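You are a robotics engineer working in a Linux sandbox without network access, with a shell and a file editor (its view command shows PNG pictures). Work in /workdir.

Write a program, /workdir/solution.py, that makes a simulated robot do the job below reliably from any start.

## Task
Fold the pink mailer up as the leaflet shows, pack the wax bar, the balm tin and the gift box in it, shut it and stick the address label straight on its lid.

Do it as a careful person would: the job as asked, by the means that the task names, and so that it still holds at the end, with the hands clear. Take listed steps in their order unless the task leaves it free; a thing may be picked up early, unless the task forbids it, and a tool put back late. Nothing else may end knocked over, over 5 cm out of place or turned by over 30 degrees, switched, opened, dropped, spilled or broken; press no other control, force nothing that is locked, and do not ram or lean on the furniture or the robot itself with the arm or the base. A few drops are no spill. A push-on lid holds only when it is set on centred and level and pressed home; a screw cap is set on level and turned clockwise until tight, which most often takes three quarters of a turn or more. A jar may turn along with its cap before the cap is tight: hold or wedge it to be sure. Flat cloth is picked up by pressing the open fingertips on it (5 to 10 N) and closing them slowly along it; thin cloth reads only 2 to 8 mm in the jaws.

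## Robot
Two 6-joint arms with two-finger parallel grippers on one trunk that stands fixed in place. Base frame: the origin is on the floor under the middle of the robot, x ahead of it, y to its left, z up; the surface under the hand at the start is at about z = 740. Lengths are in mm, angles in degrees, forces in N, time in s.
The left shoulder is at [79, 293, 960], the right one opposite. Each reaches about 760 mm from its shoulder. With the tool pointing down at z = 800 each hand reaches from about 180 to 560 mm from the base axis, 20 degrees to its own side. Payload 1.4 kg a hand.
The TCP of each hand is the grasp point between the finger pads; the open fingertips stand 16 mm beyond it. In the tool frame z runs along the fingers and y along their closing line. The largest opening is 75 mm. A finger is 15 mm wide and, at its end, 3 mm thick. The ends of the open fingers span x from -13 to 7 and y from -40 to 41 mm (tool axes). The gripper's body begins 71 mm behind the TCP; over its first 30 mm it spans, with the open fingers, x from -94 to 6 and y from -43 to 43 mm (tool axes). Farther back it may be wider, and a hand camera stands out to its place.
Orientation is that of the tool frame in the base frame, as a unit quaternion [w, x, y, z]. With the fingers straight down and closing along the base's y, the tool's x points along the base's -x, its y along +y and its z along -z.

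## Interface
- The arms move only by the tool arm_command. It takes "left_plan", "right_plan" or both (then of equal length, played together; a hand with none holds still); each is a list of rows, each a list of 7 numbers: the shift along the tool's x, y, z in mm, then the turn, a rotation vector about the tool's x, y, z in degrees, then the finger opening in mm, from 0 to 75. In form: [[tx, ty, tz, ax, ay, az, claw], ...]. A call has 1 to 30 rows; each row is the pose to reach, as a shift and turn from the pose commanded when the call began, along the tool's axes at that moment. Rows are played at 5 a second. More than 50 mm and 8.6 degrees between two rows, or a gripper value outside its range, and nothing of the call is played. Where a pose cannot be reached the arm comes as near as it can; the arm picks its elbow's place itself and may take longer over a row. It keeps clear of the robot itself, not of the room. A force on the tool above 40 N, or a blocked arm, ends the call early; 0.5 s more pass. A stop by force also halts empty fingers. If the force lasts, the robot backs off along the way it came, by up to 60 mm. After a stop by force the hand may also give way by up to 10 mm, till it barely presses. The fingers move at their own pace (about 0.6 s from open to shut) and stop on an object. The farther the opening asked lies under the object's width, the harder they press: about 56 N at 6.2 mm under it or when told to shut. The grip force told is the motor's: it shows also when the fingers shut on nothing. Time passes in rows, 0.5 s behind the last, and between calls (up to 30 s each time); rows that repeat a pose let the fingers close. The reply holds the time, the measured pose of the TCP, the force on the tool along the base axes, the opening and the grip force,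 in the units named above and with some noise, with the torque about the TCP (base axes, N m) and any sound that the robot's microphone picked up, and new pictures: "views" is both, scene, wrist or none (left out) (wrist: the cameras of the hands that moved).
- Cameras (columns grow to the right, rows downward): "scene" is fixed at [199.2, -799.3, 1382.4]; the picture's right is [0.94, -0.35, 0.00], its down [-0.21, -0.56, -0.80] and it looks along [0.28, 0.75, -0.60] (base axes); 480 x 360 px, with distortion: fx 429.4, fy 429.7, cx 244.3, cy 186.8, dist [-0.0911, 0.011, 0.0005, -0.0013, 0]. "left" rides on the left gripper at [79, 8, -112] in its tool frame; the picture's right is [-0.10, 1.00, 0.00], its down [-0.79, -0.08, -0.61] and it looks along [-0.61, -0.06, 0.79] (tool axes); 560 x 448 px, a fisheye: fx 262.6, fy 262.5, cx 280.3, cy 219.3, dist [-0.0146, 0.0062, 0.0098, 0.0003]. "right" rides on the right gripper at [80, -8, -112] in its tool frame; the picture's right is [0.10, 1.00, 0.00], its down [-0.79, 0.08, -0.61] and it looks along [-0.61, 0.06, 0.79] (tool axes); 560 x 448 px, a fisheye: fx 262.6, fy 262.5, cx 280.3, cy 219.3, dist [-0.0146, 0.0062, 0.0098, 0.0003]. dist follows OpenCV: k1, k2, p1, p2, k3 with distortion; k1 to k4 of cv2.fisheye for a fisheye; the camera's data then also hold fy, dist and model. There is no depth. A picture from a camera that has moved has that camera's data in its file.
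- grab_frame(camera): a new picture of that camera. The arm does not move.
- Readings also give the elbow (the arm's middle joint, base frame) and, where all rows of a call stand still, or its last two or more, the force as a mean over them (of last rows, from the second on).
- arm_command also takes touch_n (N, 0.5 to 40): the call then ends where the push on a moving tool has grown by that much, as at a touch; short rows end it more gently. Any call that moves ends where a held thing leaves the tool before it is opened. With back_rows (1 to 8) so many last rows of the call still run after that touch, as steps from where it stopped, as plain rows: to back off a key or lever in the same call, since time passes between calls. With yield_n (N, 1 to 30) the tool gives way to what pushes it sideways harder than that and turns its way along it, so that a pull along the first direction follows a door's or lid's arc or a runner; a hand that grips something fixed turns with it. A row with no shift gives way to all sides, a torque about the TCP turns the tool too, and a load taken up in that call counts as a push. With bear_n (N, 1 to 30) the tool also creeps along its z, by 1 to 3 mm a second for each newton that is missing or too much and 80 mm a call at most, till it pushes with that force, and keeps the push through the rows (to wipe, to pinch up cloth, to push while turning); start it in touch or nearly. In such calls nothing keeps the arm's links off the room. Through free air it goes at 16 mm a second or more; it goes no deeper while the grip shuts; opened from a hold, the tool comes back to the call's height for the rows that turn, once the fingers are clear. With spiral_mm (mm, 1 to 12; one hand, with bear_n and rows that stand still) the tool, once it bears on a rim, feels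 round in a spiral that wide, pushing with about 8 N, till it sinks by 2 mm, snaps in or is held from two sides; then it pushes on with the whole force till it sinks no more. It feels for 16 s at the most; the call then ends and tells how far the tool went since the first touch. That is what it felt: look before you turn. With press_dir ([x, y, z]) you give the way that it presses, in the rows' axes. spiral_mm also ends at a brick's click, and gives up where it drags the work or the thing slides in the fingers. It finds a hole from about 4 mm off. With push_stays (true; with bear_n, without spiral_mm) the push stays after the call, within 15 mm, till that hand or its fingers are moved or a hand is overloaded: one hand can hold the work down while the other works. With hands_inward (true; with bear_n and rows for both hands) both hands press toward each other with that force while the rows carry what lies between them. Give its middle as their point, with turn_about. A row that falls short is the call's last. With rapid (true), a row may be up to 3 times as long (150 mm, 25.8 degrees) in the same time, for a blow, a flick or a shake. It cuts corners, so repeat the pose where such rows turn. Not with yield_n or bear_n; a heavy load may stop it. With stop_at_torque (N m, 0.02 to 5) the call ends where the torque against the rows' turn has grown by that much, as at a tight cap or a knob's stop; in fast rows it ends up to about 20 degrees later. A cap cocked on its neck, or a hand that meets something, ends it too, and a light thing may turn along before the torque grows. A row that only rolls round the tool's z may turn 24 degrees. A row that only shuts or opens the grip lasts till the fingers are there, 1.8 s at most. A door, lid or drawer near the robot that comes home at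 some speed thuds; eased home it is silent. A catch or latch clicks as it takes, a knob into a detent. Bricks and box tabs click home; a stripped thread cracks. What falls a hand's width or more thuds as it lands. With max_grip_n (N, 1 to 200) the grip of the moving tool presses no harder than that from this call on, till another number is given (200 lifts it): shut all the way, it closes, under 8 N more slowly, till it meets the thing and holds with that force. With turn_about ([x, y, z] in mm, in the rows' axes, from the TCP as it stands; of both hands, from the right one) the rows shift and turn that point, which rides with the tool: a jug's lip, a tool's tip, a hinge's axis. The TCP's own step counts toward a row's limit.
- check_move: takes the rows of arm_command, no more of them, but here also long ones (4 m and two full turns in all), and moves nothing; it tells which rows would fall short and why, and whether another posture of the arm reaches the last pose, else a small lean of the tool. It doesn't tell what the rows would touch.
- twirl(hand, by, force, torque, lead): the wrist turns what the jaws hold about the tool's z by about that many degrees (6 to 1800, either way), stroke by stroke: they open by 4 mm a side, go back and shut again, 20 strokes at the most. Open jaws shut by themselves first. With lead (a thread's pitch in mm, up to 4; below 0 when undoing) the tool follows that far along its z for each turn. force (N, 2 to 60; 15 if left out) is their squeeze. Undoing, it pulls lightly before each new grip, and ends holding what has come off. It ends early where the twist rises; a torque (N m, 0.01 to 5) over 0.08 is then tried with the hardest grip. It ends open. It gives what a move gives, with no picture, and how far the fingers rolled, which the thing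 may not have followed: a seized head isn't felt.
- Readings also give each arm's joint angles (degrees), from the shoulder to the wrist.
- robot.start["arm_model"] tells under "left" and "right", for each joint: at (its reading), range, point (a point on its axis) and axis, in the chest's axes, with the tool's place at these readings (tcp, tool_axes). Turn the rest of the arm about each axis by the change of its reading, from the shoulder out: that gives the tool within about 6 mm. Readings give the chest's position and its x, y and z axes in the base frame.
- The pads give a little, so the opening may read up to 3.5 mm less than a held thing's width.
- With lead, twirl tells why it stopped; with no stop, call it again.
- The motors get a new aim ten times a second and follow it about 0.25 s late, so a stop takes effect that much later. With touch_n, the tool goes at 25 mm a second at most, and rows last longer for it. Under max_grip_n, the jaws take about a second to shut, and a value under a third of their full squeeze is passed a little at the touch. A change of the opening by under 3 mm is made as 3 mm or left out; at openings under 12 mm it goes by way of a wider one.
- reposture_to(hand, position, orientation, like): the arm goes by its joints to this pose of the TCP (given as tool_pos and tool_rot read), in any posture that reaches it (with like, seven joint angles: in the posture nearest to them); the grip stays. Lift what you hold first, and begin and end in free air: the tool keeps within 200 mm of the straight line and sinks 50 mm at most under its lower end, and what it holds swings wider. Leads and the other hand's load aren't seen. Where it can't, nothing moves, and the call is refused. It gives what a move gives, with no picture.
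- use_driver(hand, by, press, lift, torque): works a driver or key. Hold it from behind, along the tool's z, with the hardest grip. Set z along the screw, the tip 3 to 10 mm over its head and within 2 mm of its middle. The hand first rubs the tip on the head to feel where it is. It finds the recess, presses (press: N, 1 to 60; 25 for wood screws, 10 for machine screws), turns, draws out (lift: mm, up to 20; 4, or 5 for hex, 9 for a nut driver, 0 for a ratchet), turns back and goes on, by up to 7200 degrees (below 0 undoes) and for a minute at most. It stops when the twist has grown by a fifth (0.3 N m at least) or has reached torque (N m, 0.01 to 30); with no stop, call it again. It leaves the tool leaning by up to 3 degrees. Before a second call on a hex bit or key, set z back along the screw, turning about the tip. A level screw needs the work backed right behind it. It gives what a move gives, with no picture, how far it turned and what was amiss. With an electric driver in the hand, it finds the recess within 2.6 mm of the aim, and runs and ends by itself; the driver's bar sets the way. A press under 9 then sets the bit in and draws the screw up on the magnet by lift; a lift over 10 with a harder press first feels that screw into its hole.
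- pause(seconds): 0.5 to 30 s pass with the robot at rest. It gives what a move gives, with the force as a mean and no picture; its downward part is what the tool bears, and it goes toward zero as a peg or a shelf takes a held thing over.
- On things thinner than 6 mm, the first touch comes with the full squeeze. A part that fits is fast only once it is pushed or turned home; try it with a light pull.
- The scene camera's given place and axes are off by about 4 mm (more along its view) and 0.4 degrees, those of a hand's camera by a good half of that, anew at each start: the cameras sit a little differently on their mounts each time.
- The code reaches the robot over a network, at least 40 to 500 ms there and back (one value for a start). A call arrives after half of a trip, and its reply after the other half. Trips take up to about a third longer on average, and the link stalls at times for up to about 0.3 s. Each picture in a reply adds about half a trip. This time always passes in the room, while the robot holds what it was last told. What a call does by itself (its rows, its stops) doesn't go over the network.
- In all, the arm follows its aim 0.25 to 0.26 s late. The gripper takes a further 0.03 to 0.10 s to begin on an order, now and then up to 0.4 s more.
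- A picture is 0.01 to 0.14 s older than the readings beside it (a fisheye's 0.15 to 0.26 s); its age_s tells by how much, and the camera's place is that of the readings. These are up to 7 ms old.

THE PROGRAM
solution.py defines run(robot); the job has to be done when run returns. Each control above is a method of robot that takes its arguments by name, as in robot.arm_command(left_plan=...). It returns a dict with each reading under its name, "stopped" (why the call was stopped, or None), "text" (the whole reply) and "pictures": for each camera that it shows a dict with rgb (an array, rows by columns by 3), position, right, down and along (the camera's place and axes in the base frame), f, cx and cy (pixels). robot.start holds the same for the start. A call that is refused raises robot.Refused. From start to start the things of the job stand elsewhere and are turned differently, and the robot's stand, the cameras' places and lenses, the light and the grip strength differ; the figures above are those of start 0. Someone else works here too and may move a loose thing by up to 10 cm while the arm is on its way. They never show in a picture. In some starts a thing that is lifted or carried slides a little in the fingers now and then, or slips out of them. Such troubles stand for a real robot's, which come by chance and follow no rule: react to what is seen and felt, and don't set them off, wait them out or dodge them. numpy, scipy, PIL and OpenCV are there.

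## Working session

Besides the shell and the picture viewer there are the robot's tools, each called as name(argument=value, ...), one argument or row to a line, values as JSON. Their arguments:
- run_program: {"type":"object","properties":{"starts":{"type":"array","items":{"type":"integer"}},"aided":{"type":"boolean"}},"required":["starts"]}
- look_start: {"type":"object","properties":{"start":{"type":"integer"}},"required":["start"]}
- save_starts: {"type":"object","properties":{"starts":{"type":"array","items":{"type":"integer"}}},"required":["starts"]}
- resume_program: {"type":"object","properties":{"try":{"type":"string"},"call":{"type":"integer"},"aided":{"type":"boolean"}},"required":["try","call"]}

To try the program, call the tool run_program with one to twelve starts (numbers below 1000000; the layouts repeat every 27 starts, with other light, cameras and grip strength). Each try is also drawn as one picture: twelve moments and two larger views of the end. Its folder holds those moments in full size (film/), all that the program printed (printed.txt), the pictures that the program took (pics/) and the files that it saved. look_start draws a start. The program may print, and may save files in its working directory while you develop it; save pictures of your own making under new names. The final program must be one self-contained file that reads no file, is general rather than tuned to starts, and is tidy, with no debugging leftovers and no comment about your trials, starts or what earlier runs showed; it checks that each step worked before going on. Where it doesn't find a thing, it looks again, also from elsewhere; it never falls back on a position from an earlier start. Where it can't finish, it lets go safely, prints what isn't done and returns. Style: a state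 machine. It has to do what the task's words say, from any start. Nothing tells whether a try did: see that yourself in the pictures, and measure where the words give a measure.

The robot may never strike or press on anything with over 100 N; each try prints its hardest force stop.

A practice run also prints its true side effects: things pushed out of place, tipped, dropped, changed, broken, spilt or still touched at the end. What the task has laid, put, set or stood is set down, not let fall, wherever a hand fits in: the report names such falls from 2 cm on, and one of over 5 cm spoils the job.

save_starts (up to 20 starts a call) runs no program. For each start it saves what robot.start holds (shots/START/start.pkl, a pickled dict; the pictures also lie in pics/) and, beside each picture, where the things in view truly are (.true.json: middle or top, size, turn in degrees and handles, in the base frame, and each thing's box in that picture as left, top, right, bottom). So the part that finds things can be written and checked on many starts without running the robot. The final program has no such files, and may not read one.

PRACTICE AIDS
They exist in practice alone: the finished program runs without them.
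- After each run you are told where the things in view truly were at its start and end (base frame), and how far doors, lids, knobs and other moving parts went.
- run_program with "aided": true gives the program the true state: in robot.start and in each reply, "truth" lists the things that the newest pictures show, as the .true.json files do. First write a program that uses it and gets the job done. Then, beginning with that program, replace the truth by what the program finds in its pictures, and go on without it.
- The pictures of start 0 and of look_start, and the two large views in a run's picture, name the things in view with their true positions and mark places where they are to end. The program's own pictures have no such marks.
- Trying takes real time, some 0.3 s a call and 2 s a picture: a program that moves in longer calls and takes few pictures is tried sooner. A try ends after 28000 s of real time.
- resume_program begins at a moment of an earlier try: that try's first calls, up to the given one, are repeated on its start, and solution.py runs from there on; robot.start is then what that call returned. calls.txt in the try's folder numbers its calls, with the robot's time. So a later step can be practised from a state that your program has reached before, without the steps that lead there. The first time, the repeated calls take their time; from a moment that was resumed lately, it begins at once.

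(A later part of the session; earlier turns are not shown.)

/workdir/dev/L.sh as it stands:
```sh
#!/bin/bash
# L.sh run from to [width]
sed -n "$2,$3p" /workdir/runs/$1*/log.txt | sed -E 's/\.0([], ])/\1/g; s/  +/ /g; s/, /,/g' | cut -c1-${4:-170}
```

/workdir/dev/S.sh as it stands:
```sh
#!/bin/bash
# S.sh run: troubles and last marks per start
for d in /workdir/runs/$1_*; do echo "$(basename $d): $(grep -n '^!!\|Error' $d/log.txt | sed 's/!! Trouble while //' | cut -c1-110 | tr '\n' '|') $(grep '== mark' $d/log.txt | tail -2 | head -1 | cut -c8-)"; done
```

run_program(
  starts=[8,10,12,13,14,15],
  aided=true,
)

```text
start 8: the program ran to its end; ended at 791 s after 355 calls; force stops 0; side effects: none; picture: runs/117_start8/film.png
truly, at the start (base frame, mm): pink mailer middle [363.0, 31.0, 741.0], turned -66.0 degrees; wax bar middle [401.0, 344.0, 753.0], turned -106.0 degrees; pink mailer inside top [366.0, 33.0, 743.0], turned -66.0 degrees; balm tin middle [315.0, 364.0, 753.0], turned -95.0 degrees; gift box middle [486.0, 325.0, 753.0], turned -99.0 degrees; address label middle [377.0, -346.0, 815.0], turned -80.0 degrees; pink mailer front wall middle [282.0, -5.0, 741.0], turned to 0.0 degrees (shut 90.0, open 0.0); pink mailer right front ear middle [331.0, -110.0, 741.0], turned to -0.0 degrees (shut 90.0, open 0.0); pink mailer left inner wall middle [281.0, 211.0, 741.0], turned to 0.0 degrees (shut 90.0, open 0.0); pink mailer left wall top middle [296.0, 179.0, 741.0], turned to 0.0 degrees (shut 90.0, open 0.0); pink mailer right outer wall middle [415.0, -83.0, 741.0], turned to -0.0 degrees (shut 90.0, open 0.0); pink mailer left outer wall middle [310.0, 146.0, 741.0], turned to -0.0 degrees (shut 90.0, open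 0.0); pink mailer left front ear middle [235.0, 100.0, 741.0], turned to -0.0 degrees (shut 90.0, open 0.0); pink mailer left back ear middle [395.0, 172.0, 741.0], turned to 0.0 degrees (shut 90.0, open 0.0); pink mailer right wall top middle [430.0, -116.0, 741.0], turned to 0.0 degrees (shut 90.0, open 0.0); order tray middle [401.0, 344.0, 744.0], turned -103.0 degrees
truly, at the end (base frame, mm): pink mailer middle [420.0, -12.0, 741.0], turned -87.0 degrees; wax bar middle [401.0, 344.0, 753.0], turned -106.0 degrees; balm tin middle [315.0, 364.0, 753.0], turned -95.0 degrees; gift box middle [486.0, 325.0, 753.0], turned -99.0 degrees; pink mailer right wall top middle [424.0, -102.0, 807.0], turned to 87.3 degrees (shut 90.0, open 0.0); order tray middle [401.0, 344.0, 744.0], turned -103.0 degrees; pink mailer right lid wing middle [509.0, -114.0, 854.0], turned to 0.1 degrees (shut 90.0, open 0.0); pink mailer right outer wall middle [424.0, -105.0, 774.0], turned to 89.6 degrees (shut 90.0, open 0.0); pink mailer right inner wall middle [424.0, -98.0, 775.0], turned to 92.0 degrees (shut 90.0, open 0.0); pink mailer lid middle [504.0, -8.0, 854.0], turned to -28.8 degrees (shut 90.0, open 0.0); label feeder middle [415.0, -339.0, 777.0], turned -80.0 degrees; pink mailer front wall middle [363.0, -15.0, 774.0], turned to 89.1 degrees (shut 90.0, open 0.0); pink mailer tuck flap middle [546.0, -6.0, 927.0], turned to -0.0 degrees (shut 90.0, open 0.0); pink mailer back wall middle [477.0, -9.0, 774.0], turned to 89.0 degrees (shut 90.0, open 0.0); pink mailer left lid wing middle [499.0, 98.0, 854.0], turned to 0.2 degrees (shut 90.0, open 0.0); pink mailer left wall top middle [415.0, 78.0, 807.0], turned to 88.6 degrees (shut 90.0, open 0.0)
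truly, parts that move: pink mailer front wall turns from 90 (shut) to 0 (open) degrees: 0 at the start, 0 to 147.1 on the way, 89.1 at the end; pink mailer right front ear turns from 90 (shut) to 0 (open) degrees: -0 at the start, -27.9 to 141.5 on the way, 89.5 at the end; pink mailer left inner wall turns from 90 (shut) to 0 (open) degrees: 0 at the start, 0 to 109.2 on the way, 90.8 at the end; pink mailer left wall top turns from 90 (shut) to 0 (open) degrees: 0 at the start, 0 to 98.3 on the way, 88.6 at the end; pink mailer right outer wall turns from 90 (shut) to 0 (open) degrees: -0 at the start, -0 to 95 on the way, 89.6 at the end; pink mailer left outer wall turns from 90 (shut) to 0 (open) degrees: -0 at the start, -0 to 96 on the way, 89.6 at the end; pink mailer left front ear turns from 90 (shut) to 0 (open) degrees: -0 at the start, -27.9 to 148 on the way, 89.5 at the end; pink mailer left back ear turns from 90 (shut) to 0 (open) degrees: 0 at the start, 0 to 143.6 on the way, 89.5 at the end

start 10: the program ran to its end; ended at 1198 s after 521 calls; force stops 0; side effects: none; picture: runs/117_start10/film.png
truly, at the start (base frame, mm): pink mailer middle [384.0, -99.0, 741.0], turned -93.0 degrees; wax bar middle [452.0, 234.0, 753.0], turned -87.0 degrees; pink mailer inside top [388.0, -99.0, 743.0], turned -93.0 degrees; balm tin middle [364.0, 225.0, 753.0], turned -76.0 degrees; gift box middle [539.0, 242.0, 753.0], turned -80.0 degrees; address label middle [437.0, -414.0, 815.0], turned -97.0 degrees; pink mailer right outer wall middle [378.0, -225.0, 741.0], turned to -0.0 degrees (shut 90.0, open 0.0); pink mailer right front ear middle [291.0, -209.0, 741.0], turned to -0.0 degrees (shut 90.0, open 0.0); pink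 mailer right wall top middle [376.0, -260.0, 741.0], turned to 0.0 degrees (shut 90.0, open 0.0); pink mailer front wall middle [296.0, -94.0, 741.0], turned to 0.0 degrees (shut 90.0, open 0.0); pink mailer right inner wall middle [374.0, -296.0, 741.0], turned to 0.0 degrees (shut 90.0, open 0.0); pink mailer right back ear middle [466.0, -218.0, 741.0], turned to 0.0 degrees (shut 90.0, open 0.0); pink mailer back wall middle [473.0, -104.0, 741.0], turned to -0.0 degrees (shut 90.0, open 0.0); pink mailer left front ear middle [303.0, 21.0, 741.0], turned to -0.0 degrees (shut 90.0, open 0.0); pink mailer left outer wall middle [391.0, 27.0, 741.0], turned to -0.0 degrees (shut 90.0, open 0.0); pink mailer right lid wing middle [555.0, -214.0, 741.0], turned to 0.0 degrees (shut 90.0, open 0.0)
truly, at the end (base frame, mm): pink mailer middle [357.0, -12.0, 741.0], turned -106.0 degrees; wax bar middle [366.0, -11.0, 752.0], turned -17.0 degrees; address label middle [437.0, -414.0, 815.0], turned -97.0 degrees; pink mailer right wall top middle [331.0, -98.0, 807.0], turned to 81.0 degrees (shut 90.0, open 0.0); pink mailer left wall top middle [382.0, 75.0, 807.0], turned to 84.3 degrees (shut 90.0, open 0.0); pink mailer right lid wing middle [332.0, -90.0, 794.0], turned to 88.8 degrees (shut 90.0, open 0.0); pink mailer left lid wing middle [379.0, 68.0, 794.0], turned to 88.8 degrees (shut 90.0, open 0.0); pink mailer right outer wall middle [330.0, -101.0, 774.0], turned to 89.6 degrees (shut 90.0, open 0.0); pink mailer left outer wall middle [383.0, 78.0, 774.0], turned to 89.6 degrees (shut 90.0, open 0.0); pink mailer lid middle [360.0, -13.0, 818.0], turned to 78.8 degrees (shut 90.0, open 0.0); pink mailer tuck flap middle [307.0, 3.0, 800.0], turned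 to 97.9 degrees (shut 90.0, open 0.0); order tray middle [452.0, 234.0, 744.0], turned -84.0 degrees; pink mailer front wall middle [302.0, 4.0, 774.0], turned to 89.1 degrees (shut 90.0, open 0.0); label feeder middle [475.0, -418.0, 777.0], turned -97.0 degrees
truly, parts that move: pink mailer right outer wall turns from 90 (shut) to 0 (open) degrees: -0 at the start, -0 to 95.3 on the way, 89.6 at the end; pink mailer right front ear turns from 90 (shut) to 0 (open) degrees: -0 at the start, -27.9 to 142.2 on the way, 89.5 at the end; pink mailer right wall top turns from 90 (shut) to 0 (open) degrees: 0 at the start, 0 to 98.4 on the way, 81 at the end; pink mailer front wall turns from 90 (shut) to 0 (open) degrees: 0 at the start, 0 to 146.9 on the way, 89.1 at the end; pink mailer right inner wall turns from 90 (shut) to 0 (open) degrees: 0 at the start, 0 to 99.6 on the way, 98.3 at the end; pink mailer right back ear turns from 90 (shut) to 0 (open) degrees: 0 at the start, 0 to 142.3 on the way, 89.5 at the end; pink mailer back wall turns from 90 (shut) to 0 (open) degrees: -0 at the start, -0 to 91.2 on the way, 89.2 at the end; pink mailer left front ear turns from 90 (shut) to 0 (open) degrees: -0 at the start, -27.9 to 151.4 on the way, 89.5 at the end

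start 12: the program ran to its end; ended at 716 s after 324 calls; force stops 0; side effects: none; picture: runs/117_start12/film.png
truly, at the start (base frame, mm): pink mailer middle [387.0, -116.0, 741.0], turned -66.0 degrees; wax bar middle [465.0, 270.0, 753.0], turned -109.0 degrees; pink mailer inside top [390.0, -114.0, 743.0], turned -66.0 degrees; balm tin middle [381.0, 294.0, 753.0], turned -98.0 degrees; gift box middle [550.0, 246.0, 753.0], turned -102.0 degrees; address label middle [467.0, -447.0, 815.0], turned -81.0 degrees; pink mailer front wall middle [306.0, -153.0, 741.0], turned to 0.0 degrees (shut 90.0, open 0.0); pink mailer left front ear middle [260.0, -47.0, 741.0], turned to -0.0 degrees (shut 90.0, open 0.0); pink mailer left outer wall middle [335.0, -1.0, 741.0], turned to -0.0 degrees (shut 90.0, open 0.0); pink mailer left wall top middle [320.0, 31.0, 741.0], turned to 0.0 degrees (shut 90.0, open 0.0); pink mailer back wall middle [468.0, -79.0, 741.0], turned to -0.0 degrees (shut 90.0, open 0.0); pink mailer left back ear middle [419.0, 25.0, 741.0], turned to 0.0 degrees (shut 90.0, open 0.0); pink mailer left inner wall middle [306.0, 64.0, 741.0], turned to 0.0 degrees (shut 90.0, open 0.0); pink mailer right front ear middle [354.0, -257.0, 741.0], turned to -0.0 degrees (shut 90.0, open 0.0); pink mailer right outer wall middle [439.0, -231.0, 741.0], turned to -0.0 degrees (shut 90.0, open 0.0); pink mailer right wall top middle [454.0, -263.0, 741.0], turned to 0.0 degrees (shut 90.0, open 0.0)
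truly, at the end (base frame, mm): pink mailer middle [421.0, -6.0, 741.0], turned -90.0 degrees; wax bar middle [465.0, 270.0, 753.0], turned -109.0 degrees; pink mailer inside top [425.0, -6.0, 743.0], turned -90.0 degrees; balm tin middle [381.0, 294.0, 753.0], turned -98.0 degrees; gift box middle [550.0, 246.0, 753.0], turned -102.0 degrees; order tray middle [465.0, 270.0, 744.0], turned -106.0 degrees; pink mailer right wall top middle [421.0, -96.0, 807.0], turned to 89.2 degrees (shut 90.0, open 0.0); pink mailer right lid wing middle [505.0, -112.0, 855.0], turned to 0.0 degrees (shut 90.0, open 0.0); pink mailer left lid wing middle [505.0, 100.0, 855.0], turned to 0.0 degrees (shut 90.0, open 0.0); pink mailer right outer wall middle [421.0, -99.0, 774.0], turned to 89.6 degrees (shut 90.0, open 0.0); pink mailer right inner wall middle [421.0, -92.0, 775.0], turned to 90.2 degrees (shut 90.0, open 0.0); pink mailer left wall top middle [421.0, 84.0, 807.0], turned to 90.2 degrees (shut 90.0, open 0.0); pink mailer left outer wall middle [421.0, 88.0, 774.0], turned to 89.6 degrees (shut 90.0, open 0.0); pink mailer left inner wall middle [421.0, 81.0, 775.0], turned to 89.2 degrees (shut 90.0, open 0.0); pink mailer lid middle [505.0, -6.0, 855.0], turned to -27.9 degrees (shut 90.0, open 0.0); pink mailer front wall middle [364.0, -6.0, 774.0], turned to 89.1 degrees (shut 90.0, open 0.0)
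truly, parts that move: pink mailer front wall turns from 90 (shut) to 0 (open) degrees: 0 at the start, 0 to 146 on the way, 89.1 at the end; pink mailer left front ear turns from 90 (shut) to 0 (open) degrees: -0 at the start, -26.1 to 156.5 on the way, 89.5 at the end; pink mailer left outer wall turns from 90 (shut) to 0 (open) degrees: -0 at the start, -0 to 95.9 on the way, 89.6 at the end; pink mailer left wall top turns from 90 (shut) to 0 (open) degrees: 0 at the start, 0 to 98.2 on the way, 90.2 at the end; pink mailer back wall turns from 90 (shut) to 0 (open) degrees: -0 at the start, -0 to 89 on the way, 89 at the end; pink mailer left back ear turns from 90 (shut) to 0 (open) degrees: 0 at the start, 0 to 143.3 on the way, 89.5 at the end; pink mailer left inner wall turns from 90 (shut) to 0 (open) degrees: 0 at the start, 0 to 104.3 on the way, 89.2 at the end; pink mailer right front ear turns from 90 (shut) to 0 (open) degrees: -0 at the start, -26.1 to 142.5 on the way, 89.5 at the end

start 13: the program ran to its end; ended at 828 s after 348 calls; force stops 0; side effects: order box left inner is still touched; picture: runs/117_start13/film.png
truly, at the start (base frame, mm): pink mailer middle [380.0, -39.0, 741.0], turned -100.0 degrees; wax bar middle [434.0, 320.0, 753.0], turned -90.0 degrees; pink mailer inside top [384.0, -39.0, 743.0], turned -100.0 degrees; balm tin middle [346.0, 315.0, 753.0], turned -79.0 degrees; gift box middle [522.0, 325.0, 753.0], turned -83.0 degrees; address label middle [439.0, -390.0, 815.0], turned -100.0 degrees; pink mailer left inner wall middle [415.0, 155.0, 741.0], turned to 0.0 degrees (shut 90.0, open 0.0); pink mailer left wall top middle [409.0, 121.0, 741.0], turned to 0.0 degrees (shut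 90.0, open 0.0); pink mailer left front ear middle [315.0, 90.0, 741.0], turned to -0.0 degrees (shut 90.0, open 0.0); order tray middle [434.0, 320.0, 744.0], turned -87.0 degrees; pink mailer left outer wall middle [403.0, 85.0, 741.0], turned to -0.0 degrees (shut 90.0, open 0.0); label feeder middle [476.0, -396.0, 777.0], turned -100.0 degrees; pink mailer left back ear middle [487.0, 59.0, 741.0], turned to 0.0 degrees (shut 90.0, open 0.0); pink mailer right inner wall middle [345.0, -233.0, 741.0], turned to 0.0 degrees (shut 90.0, open 0.0); pink mailer front wall middle [293.0, -23.0, 741.0], turned to 0.0 degrees (shut 90.0, open 0.0); pink mailer right wall top middle [351.0, -198.0, 741.0], turned to 0.0 degrees (shut 90.0, open 0.0)
truly, at the end (base frame, mm): pink mailer middle [427.0, -14.0, 756.0], turned -94.0 degrees; wax bar middle [434.0, 320.0, 753.0], turned -90.0 degrees; pink mailer inside top [432.0, -14.0, 756.0], turned -94.0 degrees; gift box middle [522.0, 325.0, 753.0], turned -83.0 degrees; address label middle [439.0, -390.0, 815.0], turned -100.0 degrees; pink mailer left inner wall middle [453.0, 92.0, 823.0], turned to 69.4 degrees (shut 90.0, open 0.0); pink mailer right front ear middle [393.0, -105.0, 800.0], turned to 82.7 degrees (shut 90.0, open 0.0); pink mailer left front ear middle [406.0, 78.0, 800.0], turned to 88.1 degrees (shut 90.0, open 0.0); pink mailer left wall top middle [451.0, 121.0, 807.0], turned to 36.1 degrees (shut 90.0, open 0.0); pink mailer left outer wall middle [442.0, 100.0, 780.0], turned to 48.6 degrees (shut 90.0, open 0.0); pink mailer right outer wall middle [421.0, -138.0, 766.0], turned to 19.4 degrees (shut 90.0, open 0.0); pink mailer right wall top middle [422.0, -172.0, 778.0], turned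 to 0.9 degrees (shut 90.0, open 0.0); pink mailer front wall middle [375.0, -10.0, 803.0], turned to 78.8 degrees (shut 90.0, open 0.0); pink mailer left back ear middle [507.0, 77.0, 776.0], turned to 73.8 degrees (shut 90.0, open 0.0); pink mailer right back ear middle [493.0, -116.0, 776.0], turned to 72.7 degrees (shut 90.0, open 0.0); pink mailer right inner wall middle [423.0, -205.0, 790.0], turned to 1.0 degrees (shut 90.0, open 0.0)
truly, parts that move: pink mailer left inner wall turns from 90 (shut) to 0 (open) degrees: 0 at the start, 0 to 122.1 on the way, 69.4 at the end; pink mailer left wall top turns from 90 (shut) to 0 (open) degrees: 0 at the start, 0 to 91.8 on the way, 36.1 at the end; pink mailer left front ear turns from 90 (shut) to 0 (open) degrees: -0 at the start, -12.2 to 171.5 on the way, 88.1 at the end; pink mailer left outer wall turns from 90 (shut) to 0 (open) degrees: -0 at the start, -0 to 96.4 on the way, 48.6 at the end; pink mailer left back ear turns from 90 (shut) to 0 (open) degrees: 0 at the start, 0 to 144.6 on the way, 73.8 at the end; pink mailer right inner wall turns from 90 (shut) to 0 (open) degrees: 0 at the start, 0 to 4.7 on the way, 1 at the end; pink mailer front wall turns from 90 (shut) to 0 (open) degrees: 0 at the start, 0 to 140.8 on the way, 78.8 at the end; pink mailer right wall top turns from 90 (shut) to 0 (open) degrees: 0 at the start, 0 to 5.7 on the way, 0.9 at the end

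start 14: the program ran to its end; ended at 1397 s after 543 calls; force stops 1, the hardest at 40 N; side effects: none; picture: runs/117_start14/film.png
truly, at the start (base frame, mm): pink mailer middle [312.0, -18.0, 741.0], turned -74.0 degrees; wax bar middle [434.0, 287.0, 753.0], turned -92.0 degrees; pink mailer inside top [316.0, -17.0, 743.0], turned -74.0 degrees; balm tin middle [346.0, 286.0, 753.0], turned -81.0 degrees; gift box middle [522.0, 289.0, 753.0], turned -85.0 degrees; address label middle [431.0, -332.0, 815.0], turned -113.0 degrees; pink mailer front wall middle [227.0, -44.0, 741.0], turned to 0.0 degrees (shut 90.0, open 0.0); pink mailer right front ear middle [261.0, -154.0, 741.0], turned to -0.0 degrees (shut 90.0, open 0.0); pink mailer right outer wall middle [348.0, -139.0, 741.0], turned to -0.0 degrees (shut 90.0, open 0.0); pink mailer right wall top middle [358.0, -174.0, 741.0], turned to 0.0 degrees (shut 90.0, open 0.0); pink mailer right inner wall middle [368.0, -207.0, 741.0], turned to 0.0 degrees (shut 90.0, open 0.0); pink mailer left front ear middle [196.0, 67.0, 741.0], turned to -0.0 degrees (shut 90.0, open 0.0); pink mailer back wall middle [398.0, 7.0, 741.0], turned to -0.0 degrees (shut 90.0, open 0.0); pink mailer right back ear middle [429.0, -104.0, 741.0], turned to 0.0 degrees (shut 90.0, open 0.0); pink mailer left outer wall middle [277.0, 102.0, 741.0], turned to -0.0 degrees (shut 90.0, open 0.0); pink mailer left wall top middle [266.0, 137.0, 741.0], turned to 0.0 degrees (shut 90.0, open 0.0)
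truly, at the end (base frame, mm): address label middle [432.0, -31.0, 806.0], turned -90.0 degrees; pink mailer left wall top middle [431.0, 76.0, 807.0], turned to 82.3 degrees (shut 90.0, open 0.0); pink mailer right wall top middle [428.0, -104.0, 807.0], turned to 89.5 degrees (shut 90.0, open 0.0); pink mailer left outer wall middle [431.0, 79.0, 774.0], turned to 89.6 degrees (shut 90.0, open 0.0); pink mailer right lid wing middle [429.0, -96.0, 780.0], turned to 89.1 degrees (shut 90.0, open 0.0); pink mailer right outer wall middle [428.0, -108.0, 774.0], turned to 89.6 degrees (shut 90.0, open 0.0); pink mailer left inner wall middle [431.0, 72.0, 775.0], turned to 97.0 degrees (shut 90.0, open 0.0); pink mailer right inner wall middle [428.0, -100.0, 775.0], turned to 89.8 degrees (shut 90.0, open 0.0); pink mailer lid middle [430.0, -14.0, 804.0], turned to 91.4 degrees (shut 90.0, open 0.0); pink mailer front wall middle [372.0, -13.0, 774.0], turned to 89.3 degrees (shut 90.0, open 0.0); order tray middle [434.0, 291.0, 744.0], turned -90.0 degrees; label feeder middle [465.0, -347.0, 777.0], turned -113.0 degrees; mailer leaflet middle [764.0, -69.0, 873.0], turned -88.0 degrees
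truly, parts that move: pink mailer front wall turns from 90 (shut) to 0 (open) degrees: 0 at the start, 0 to 145.7 on the way, 89.3 at the end; pink mailer right front ear turns from 90 (shut) to 0 (open) degrees: -0 at the start, -25.5 to 140.2 on the way, 89.5 at the end; pink mailer right outer wall turns from 90 (shut) to 0 (open) degrees: -0 at the start, -0 to 95.5 on the way, 89.6 at the end; pink mailer right wall top turns from 90 (shut) to 0 (open) degrees: 0 at the start, 0 to 99.2 on the way, 89.5 at the end; pink mailer right inner wall turns from 90 (shut) to 0 (open) degrees: 0 at the start, 0 to 109.5 on the way, 89.8 at the end; pink mailer left front ear turns from 90 (shut) to 0 (open) degrees: -0 at the start, -25.5 to 149.2 on the way, 89.5 at the end; pink mailer back wall turns from 90 (shut) to 0 (open) degrees: -0 at the start, -0.1 to 91.2 on the way, 91 at the end; pink mailer right back ear turns from 90 (shut) to 0 (open) degrees: 0 at the start, 0 to 143.9 on the way, 89.5 at the end

start 15: the program ran to its end; ended at 1157 s after 502 calls; force stops 0; side effects: none; picture: runs/117_start15/film.png
truly, at the start (base frame, mm): pink mailer middle [399.0, -10.0, 741.0], turned -103.0 degrees; wax bar middle [441.0, 357.0, 753.0], turned -76.0 degrees; pink mailer inside top [403.0, -10.0, 743.0], turned -103.0 degrees; balm tin middle [357.0, 331.0, 753.0], turned -65.0 degrees; gift box middle [525.0, 384.0, 753.0], turned -69.0 degrees; address label middle [439.0, -307.0, 815.0], turned -110.0 degrees; pink mailer left inner wall middle [443.0, 183.0, 741.0], turned to 0.0 degrees (shut 90.0, open 0.0); pink mailer left front ear middle [339.0, 122.0, 741.0], turned to -0.0 degrees (shut 90.0, open 0.0); pink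 mailer left wall top middle [435.0, 148.0, 741.0], turned to 0.0 degrees (shut 90.0, open 0.0); pink mailer left outer wall middle [427.0, 113.0, 741.0], turned to -0.0 degrees (shut 90.0, open 0.0); order tray middle [441.0, 357.0, 744.0], turned -73.0 degrees; label feeder middle [475.0, -320.0, 777.0], turned -110.0 degrees; pink mailer left back ear middle [510.0, 83.0, 741.0], turned to 0.0 degrees (shut 90.0, open 0.0); pink mailer front wall middle [313.0, 10.0, 741.0], turned to 0.0 degrees (shut 90.0, open 0.0); pink mailer right inner wall middle [356.0, -202.0, 741.0], turned to 0.0 degrees (shut 90.0, open 0.0); pink mailer right wall top middle [363.0, -167.0, 741.0], turned to 0.0 degrees (shut 90.0, open 0.0)
truly, at the end (base frame, mm): address label middle [424.0, -36.0, 806.0], turned -91.0 degrees; pink mailer right wall top middle [420.0, -102.0, 807.0], turned to 88.7 degrees (shut 90.0, open 0.0); pink mailer left wall top middle [423.0, 78.0, 807.0], turned to 87.0 degrees (shut 90.0, open 0.0); pink mailer right lid wing middle [421.0, -94.0, 780.0], turned to 89.1 degrees (shut 90.0, open 0.0); pink mailer right outer wall middle [420.0, -105.0, 774.0], turned to 89.6 degrees (shut 90.0, open 0.0); pink mailer left lid wing middle [424.0, 71.0, 780.0], turned to 89.1 degrees (shut 90.0, open 0.0); pink mailer left outer wall middle [423.0, 82.0, 774.0], turned to 89.6 degrees (shut 90.0, open 0.0); pink mailer right inner wall middle [420.0, -98.0, 775.0], turned to 90.7 degrees (shut 90.0, open 0.0); pink mailer left inner wall middle [423.0, 75.0, 775.0], turned to 92.3 degrees (shut 90.0, open 0.0); pink mailer lid middle [422.0, -12.0, 804.0], turned to 91.3 degrees (shut 90.0, open 0.0); pink mailer front wall middle [365.0, -11.0, 774.0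], turned to 89.3 degrees (shut 90.0, open 0.0); label feeder middle [475.0, -320.0, 777.0], turned -110.0 degrees; order tray middle [441.0, 357.0, 744.0], turned -73.0 degrees; orange t-shirt middle [611.0, -519.0, 770.0], its own corners (two of the hem, then the upper outer ends) [[623.0, -551.0, 749.0], [629.0, -525.0, 741.0], [698.0, -461.0, 741.0], [512.0, -546.0, 742.0]], the middle of its top edge [595.0, -476.0, 742.0], 22% lying open
truly, parts that move: pink mailer left inner wall turns from 90 (shut) to 0 (open) degrees: 0 at the start, 0 to 107.7 on the way, 92.3 at the end; pink mailer left front ear turns from 90 (shut) to 0 (open) degrees: -0 at the start, -23.3 to 132.5 on the way, 89.5 at the end; pink mailer left wall top turns from 90 (shut) to 0 (open) degrees: 0 at the start, 0 to 92 on the way, 87 at the end; pink mailer left outer wall turns from 90 (shut) to 0 (open) degrees: -0 at the start, -0 to 95.8 on the way, 89.6 at the end; pink mailer left back ear turns from 90 (shut) to 0 (open) degrees: 0 at the start, 0 to 142.1 on the way, 89.5 at the end; pink mailer front wall turns from 90 (shut) to 0 (open) degrees: 0 at the start, 0 to 145 on the way, 89.3 at the end; pink mailer right inner wall turns from 90 (shut) to 0 (open) degrees: 0 at the start, 0 to 107.9 on the way, 90.7 at the end; pink mailer right wall top turns from 90 (shut) to 0 (open) degrees: 0 at the start, 0 to 98.3 on the way, 88.7 at the end
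```

```bash
cd /workdir && dev/S.sh 117
```

```text
117_start10: 186:tucking the flap in: the tuck flap does not come along with the fingers.|212:pressing the lid shut: the lid stands at 80 degrees.|217:pressing the lid shut: the lid stands at 80 degrees.|222:pressing the lid shut: the lid stands at 80 degrees.|223:!! Not done: pressing the lid shut, and the steps after it.|  None 521 t 1197.1
117_start12: 104:packing: the wax bar has gone.|111:packing: the wax bar has gone.|118:packing: the wax bar has gone.|119:!! Not done: packing, and the steps after it.|  None 324 t 716.3
117_start13: 105:rolling the left wall: the tabs do not click home.|112:rolling the left wall: the left wall is not between the fingers.|134:rolling the left wall: the tabs do not click home.|135:!! Not done: rolling the left wall, and the steps after it.|  None 348 t 827.9
117_start14: 92:raising the back wall: the arm was stopped: stopped in row 16 (right hand): the force on the tool passed it|156:packing: the gift box has been moved.|  None 543 t 1394.4
117_start15:   None 502 t 1156.1
117_start8: 114:packing: the wax bar has gone.|122:packing: the wax bar has gone.|130:packing: the wax bar has gone.|131:!! Not done: packing, and the steps after it.|  None 355 t 790.5
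```

```bash
cd /workdir && dev/L.sh 117_start12 101 108 120; dev/L.sh 117_start8 111 114 120;  dev/L.sh 117_start14 152 157 120; echo; dev/L.sh 117_start14 84 92 125; echo; grep -n "front=" runs/117_start13/log.txt | head -20 | grep -o "\] [a-z(']*\|front=[0-9./]*\|LFE=[0-9/]*" | tr -d '\n' | sed 's/front=/ /g'; echo; dev/L.sh 117_start13 84 95 120; echo; dev/L.sh 117_start10 172 210 100 | grep -v "seen"
```

```text
== mark packing0 278 t 631.5
 at wax (49,277,4) 0.91 1 [ 4.5 -1.1 -0. -0.1] 0
 pick (21,0) []
!! Trouble while packing: the wax bar has gone.
[295] seen (420,-6,0) [-1.2 0.2 0.1] sh0.99 RFE=90/90 RBE=90 RO=90/90 RT=90/89 RI=90/90
== mark packing0+ 295 t 663.0
[297] seen (420,-6,0) [-1.1 -0.1 0.1] sh0.99 
 place [420. -10. 0. 18. 18.]
 at wax (1,356,4) 0.95 1 [ 3.9 -1.9 0.1 0.5] 0
 pick (21,0) []
 at wax (-6,358,4) 0.6 0.27 [-3.4 -0.4 0.1 7.6] 0
!! Trouble while packing: the wax bar has gone.
 at balm (1,47,4) 0.81 1 [ 1.8 -3.4 1.3 -0. ] 0
== mark packing2 382 t 946.9
 at gift (107,300,4) 0.98 1 [ 4.5 -2.3 0.1 -0. ] 0
 at gift (49,324,5) 0.99 0.65 [ 2.6 -2.9 0.5 -0.4] 0
!! Trouble while packing: the gift box has been moved.
[396] seen (418,-9,0) [-0.1 0.7 0.2] sh0.99 

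 take_ear (90,) []
[244] gripped [362,63,742] -2 0 RFE=82 RBE=91 RO=46 RT=1 | l (-25,152,175) (1,1,0) F(2,0,-1) w74 r (87,-92,28) (-1,-2,-2) F(-
[245] ('heaved',47) [353,60,741] -1 0 back=45.5 RI=1 | r (51,-95,44) (-6,-5,0) F(0,1,7) w2
[247] seen (353,60,-2) [ 0.6 -1.7 -0.3] sh0.97 back=45/46 RBE=83/91
== mark raising_the_back_wall+ 247 t 639.1
[250] gripped [352,61,741] -1 0 LBE=90 | l (57,91,43) (-2,1,-1) F(-3,1,0) w2
 place [420. -2. 0. 18. 18.]
 ! 251 stopped in row 16 (right hand): the force on the tool passed its limit at 40 N (the readings are from after the stop);
!! Trouble while raising the back wall: the arm was stopped: stopped in row 16 (right hand): the force on the tool passed its

] under]  7.2] over]  136.8LFE=] seen] sh 77/76] swept 71.4LFE=] seen] sh 71/71] seen] sh 66/67LFE=104/103] ('toe' 67.0LFE=103] over 67.4] gripped]  67.0] ('heaved']  87.7] seen] sh 85/84LFE=87/102] shut]  83.1] seen] sh 102/83LFE=96] seen] sh 104/83] rolled]  83.7LFE=90] squared 84.2] seen] sh 104/84] pinched]  83.6] seen] sh 104/84] upright]  92.3LFE=153
[233] leaning [417,-8,742] 1 0 lid=-30 | l (60,45,153) (1,0,2) F(1,-1,0) w0
[236] seen (418,-11,1) [ 2.5 -0.7 0.5] sh0.99 front=104/83 lid=-32 RFE=94/89 RBE=84/90
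== mark rolling_the_left_wall 236 t 605.4
[240] upright back=86.4 LO=90 LT=8 LI=7 | l (31,88,120) (0,-1,0) F(-2,3,1) w10
[241] rolled [417,-8,741] 1 0 front=83.7 LFE=90 LT=88 LI=53 | l (33,75,38) (1,-2,3) F(-2,0,3) w41
[243] squared front=84.2 LT=92 LI=60 | l (34,76,18) (0,0,-2) F(0,0,26) w38
 ! 245 stopped in row 7 (left hand): the held thing left the tool; the commanded pose is now the measured one
[250] pinched LT=69 LI=111 | l (37,89,25) (3,0,5) F(-3,1,9) w9
[252] 4 LT=71 LI=103 | l (38,86,26) (4,-3,6) F(-1,0,18) w16
[254] pinched LI=110 | l (38,89,25) (4,0,5) F(0,0,6) w9
[256] 10 | l (38,89,26) (4,0,6) F(-1,1,19) w16
[258] pinched LT=69 | l (38,88,26) (4,-1,6) F(-3,3,19) w10

== mark tucking_the_flap_in 433 t 997.2
[441] ('steer',[0,0,0]) | l (-24,152,175) (0,0,0) F(0,-1,-2) w75 r (61,-10,202) (0,0,0) F(4,0,0) w63
[442] ('steer',[-0,-0,0]) | r (62,-8,198) (1,1,4) F(3,0,2) w63
[443] ('steer',[-0,-0,-1.1]) lid=4 tuck=75 | r (58,-11,184) (3,-1,1) F(-3,-1,1) w63
[444] ('steer',[-0.2,0.1,-1.9]) lid=14 | r (45,-8,175) (-2,1,3) F(-2,0,2) w56
[445] ('steer',[0.1,0.1,-3]) back=91.2 lid=22 tuck=71 | r (41,-10,157) (5,0,-5) F(3,0,1) w44
[446] ('steer',[0,-0.1,-2.8]) [417,-11,741] -2 0 lid=25 | r (32,-12,141) (5,-3,-10) F(-1,-1,2) w44
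[447] ('steer',[0.1,-0.2,-1.7]) [399,-10,741] -5 0 lid=19 | r (26,-14,137) (8,-4,-2) F(5,0,2) w47
 ware gift (-2,-46,12) 0
[450] lower [370,-9,741] -10 0 | r (32,-13,118) (16,-9,-9) F(2,0,2) w47
 ware balm (-5,58,12) 0
!! Trouble while tucking the flap in: the tuck flap does not come along with the fingers.
== mark tucking_the_flap_in+ 460 t 1054.8
[465] ('steer',[0,0,0]) [360,-11,741] -16 0 lid=4 | l (-31,151,174) (-1,1,-1) F(2,1,0) w75 r (37,-10
 ware wax (9,2,12) 0
 ware gift (2,-48,12) 0
[466] ('steer',[-0,-0.1,0.1]) | r (35,-8,194) (-2,2,1) F(0,0,2) w62
[467] ('steer',[0.2,-0.3,-0.7]) lid=10 tuck=73 | r (38,-10,180) (3,0,2) F(-2,-1,0) w64
[468] ('steer',[0.2,-0.1,-1.6]) lid=15 tuck=82 | r (33,-9,169) (2,0,3) F(-2,0,1) w58
[469] ('steer',[0.4,0.1,-2.7]) lid=20 tuck=96 | r (20,-8,158) (-4,1,2) F(-3,-1,3) w47
[470] ('steer',[1,-0.3,-3.4]) lid=22 tuck=107 | r (17,-9,151) (-4,1,4) F(-3,-1,4) w44
[471] ('steer',[1.7,-0.4,-4.2]) lid=28 tuck=118 | r (13,-9,139) (-5,1,1) F(-2,0,5) w48
[474] lower tuck=126 | r (5,-8,124) (5,-1,-1) F(0,0,3) w45
[477] lower lid=42 RW=88 | r (-5,-11,110) (7,-1,1) F(0,1,4) w45
[480] lower lid=70 | r (-19,-11,79) (5,-1,0) F(-1,0,4) w45
[483] home [356,-12,741] -16 0 front=89 lid=77 tuck=100 | r (-19,-6,86) (20,4,4) F(0,-1,10) w73
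[485] shut | r (-20,-5,85) (20,5,4) F(-1,-1,12) w73
== mark pressing_the_lid_shut 490 t 1122.9
[494] shut [357,-12,741] -16 0 back=90.7 | r (-25,-10,87) (4,-5,16) F(-1,-6,24) w0
```

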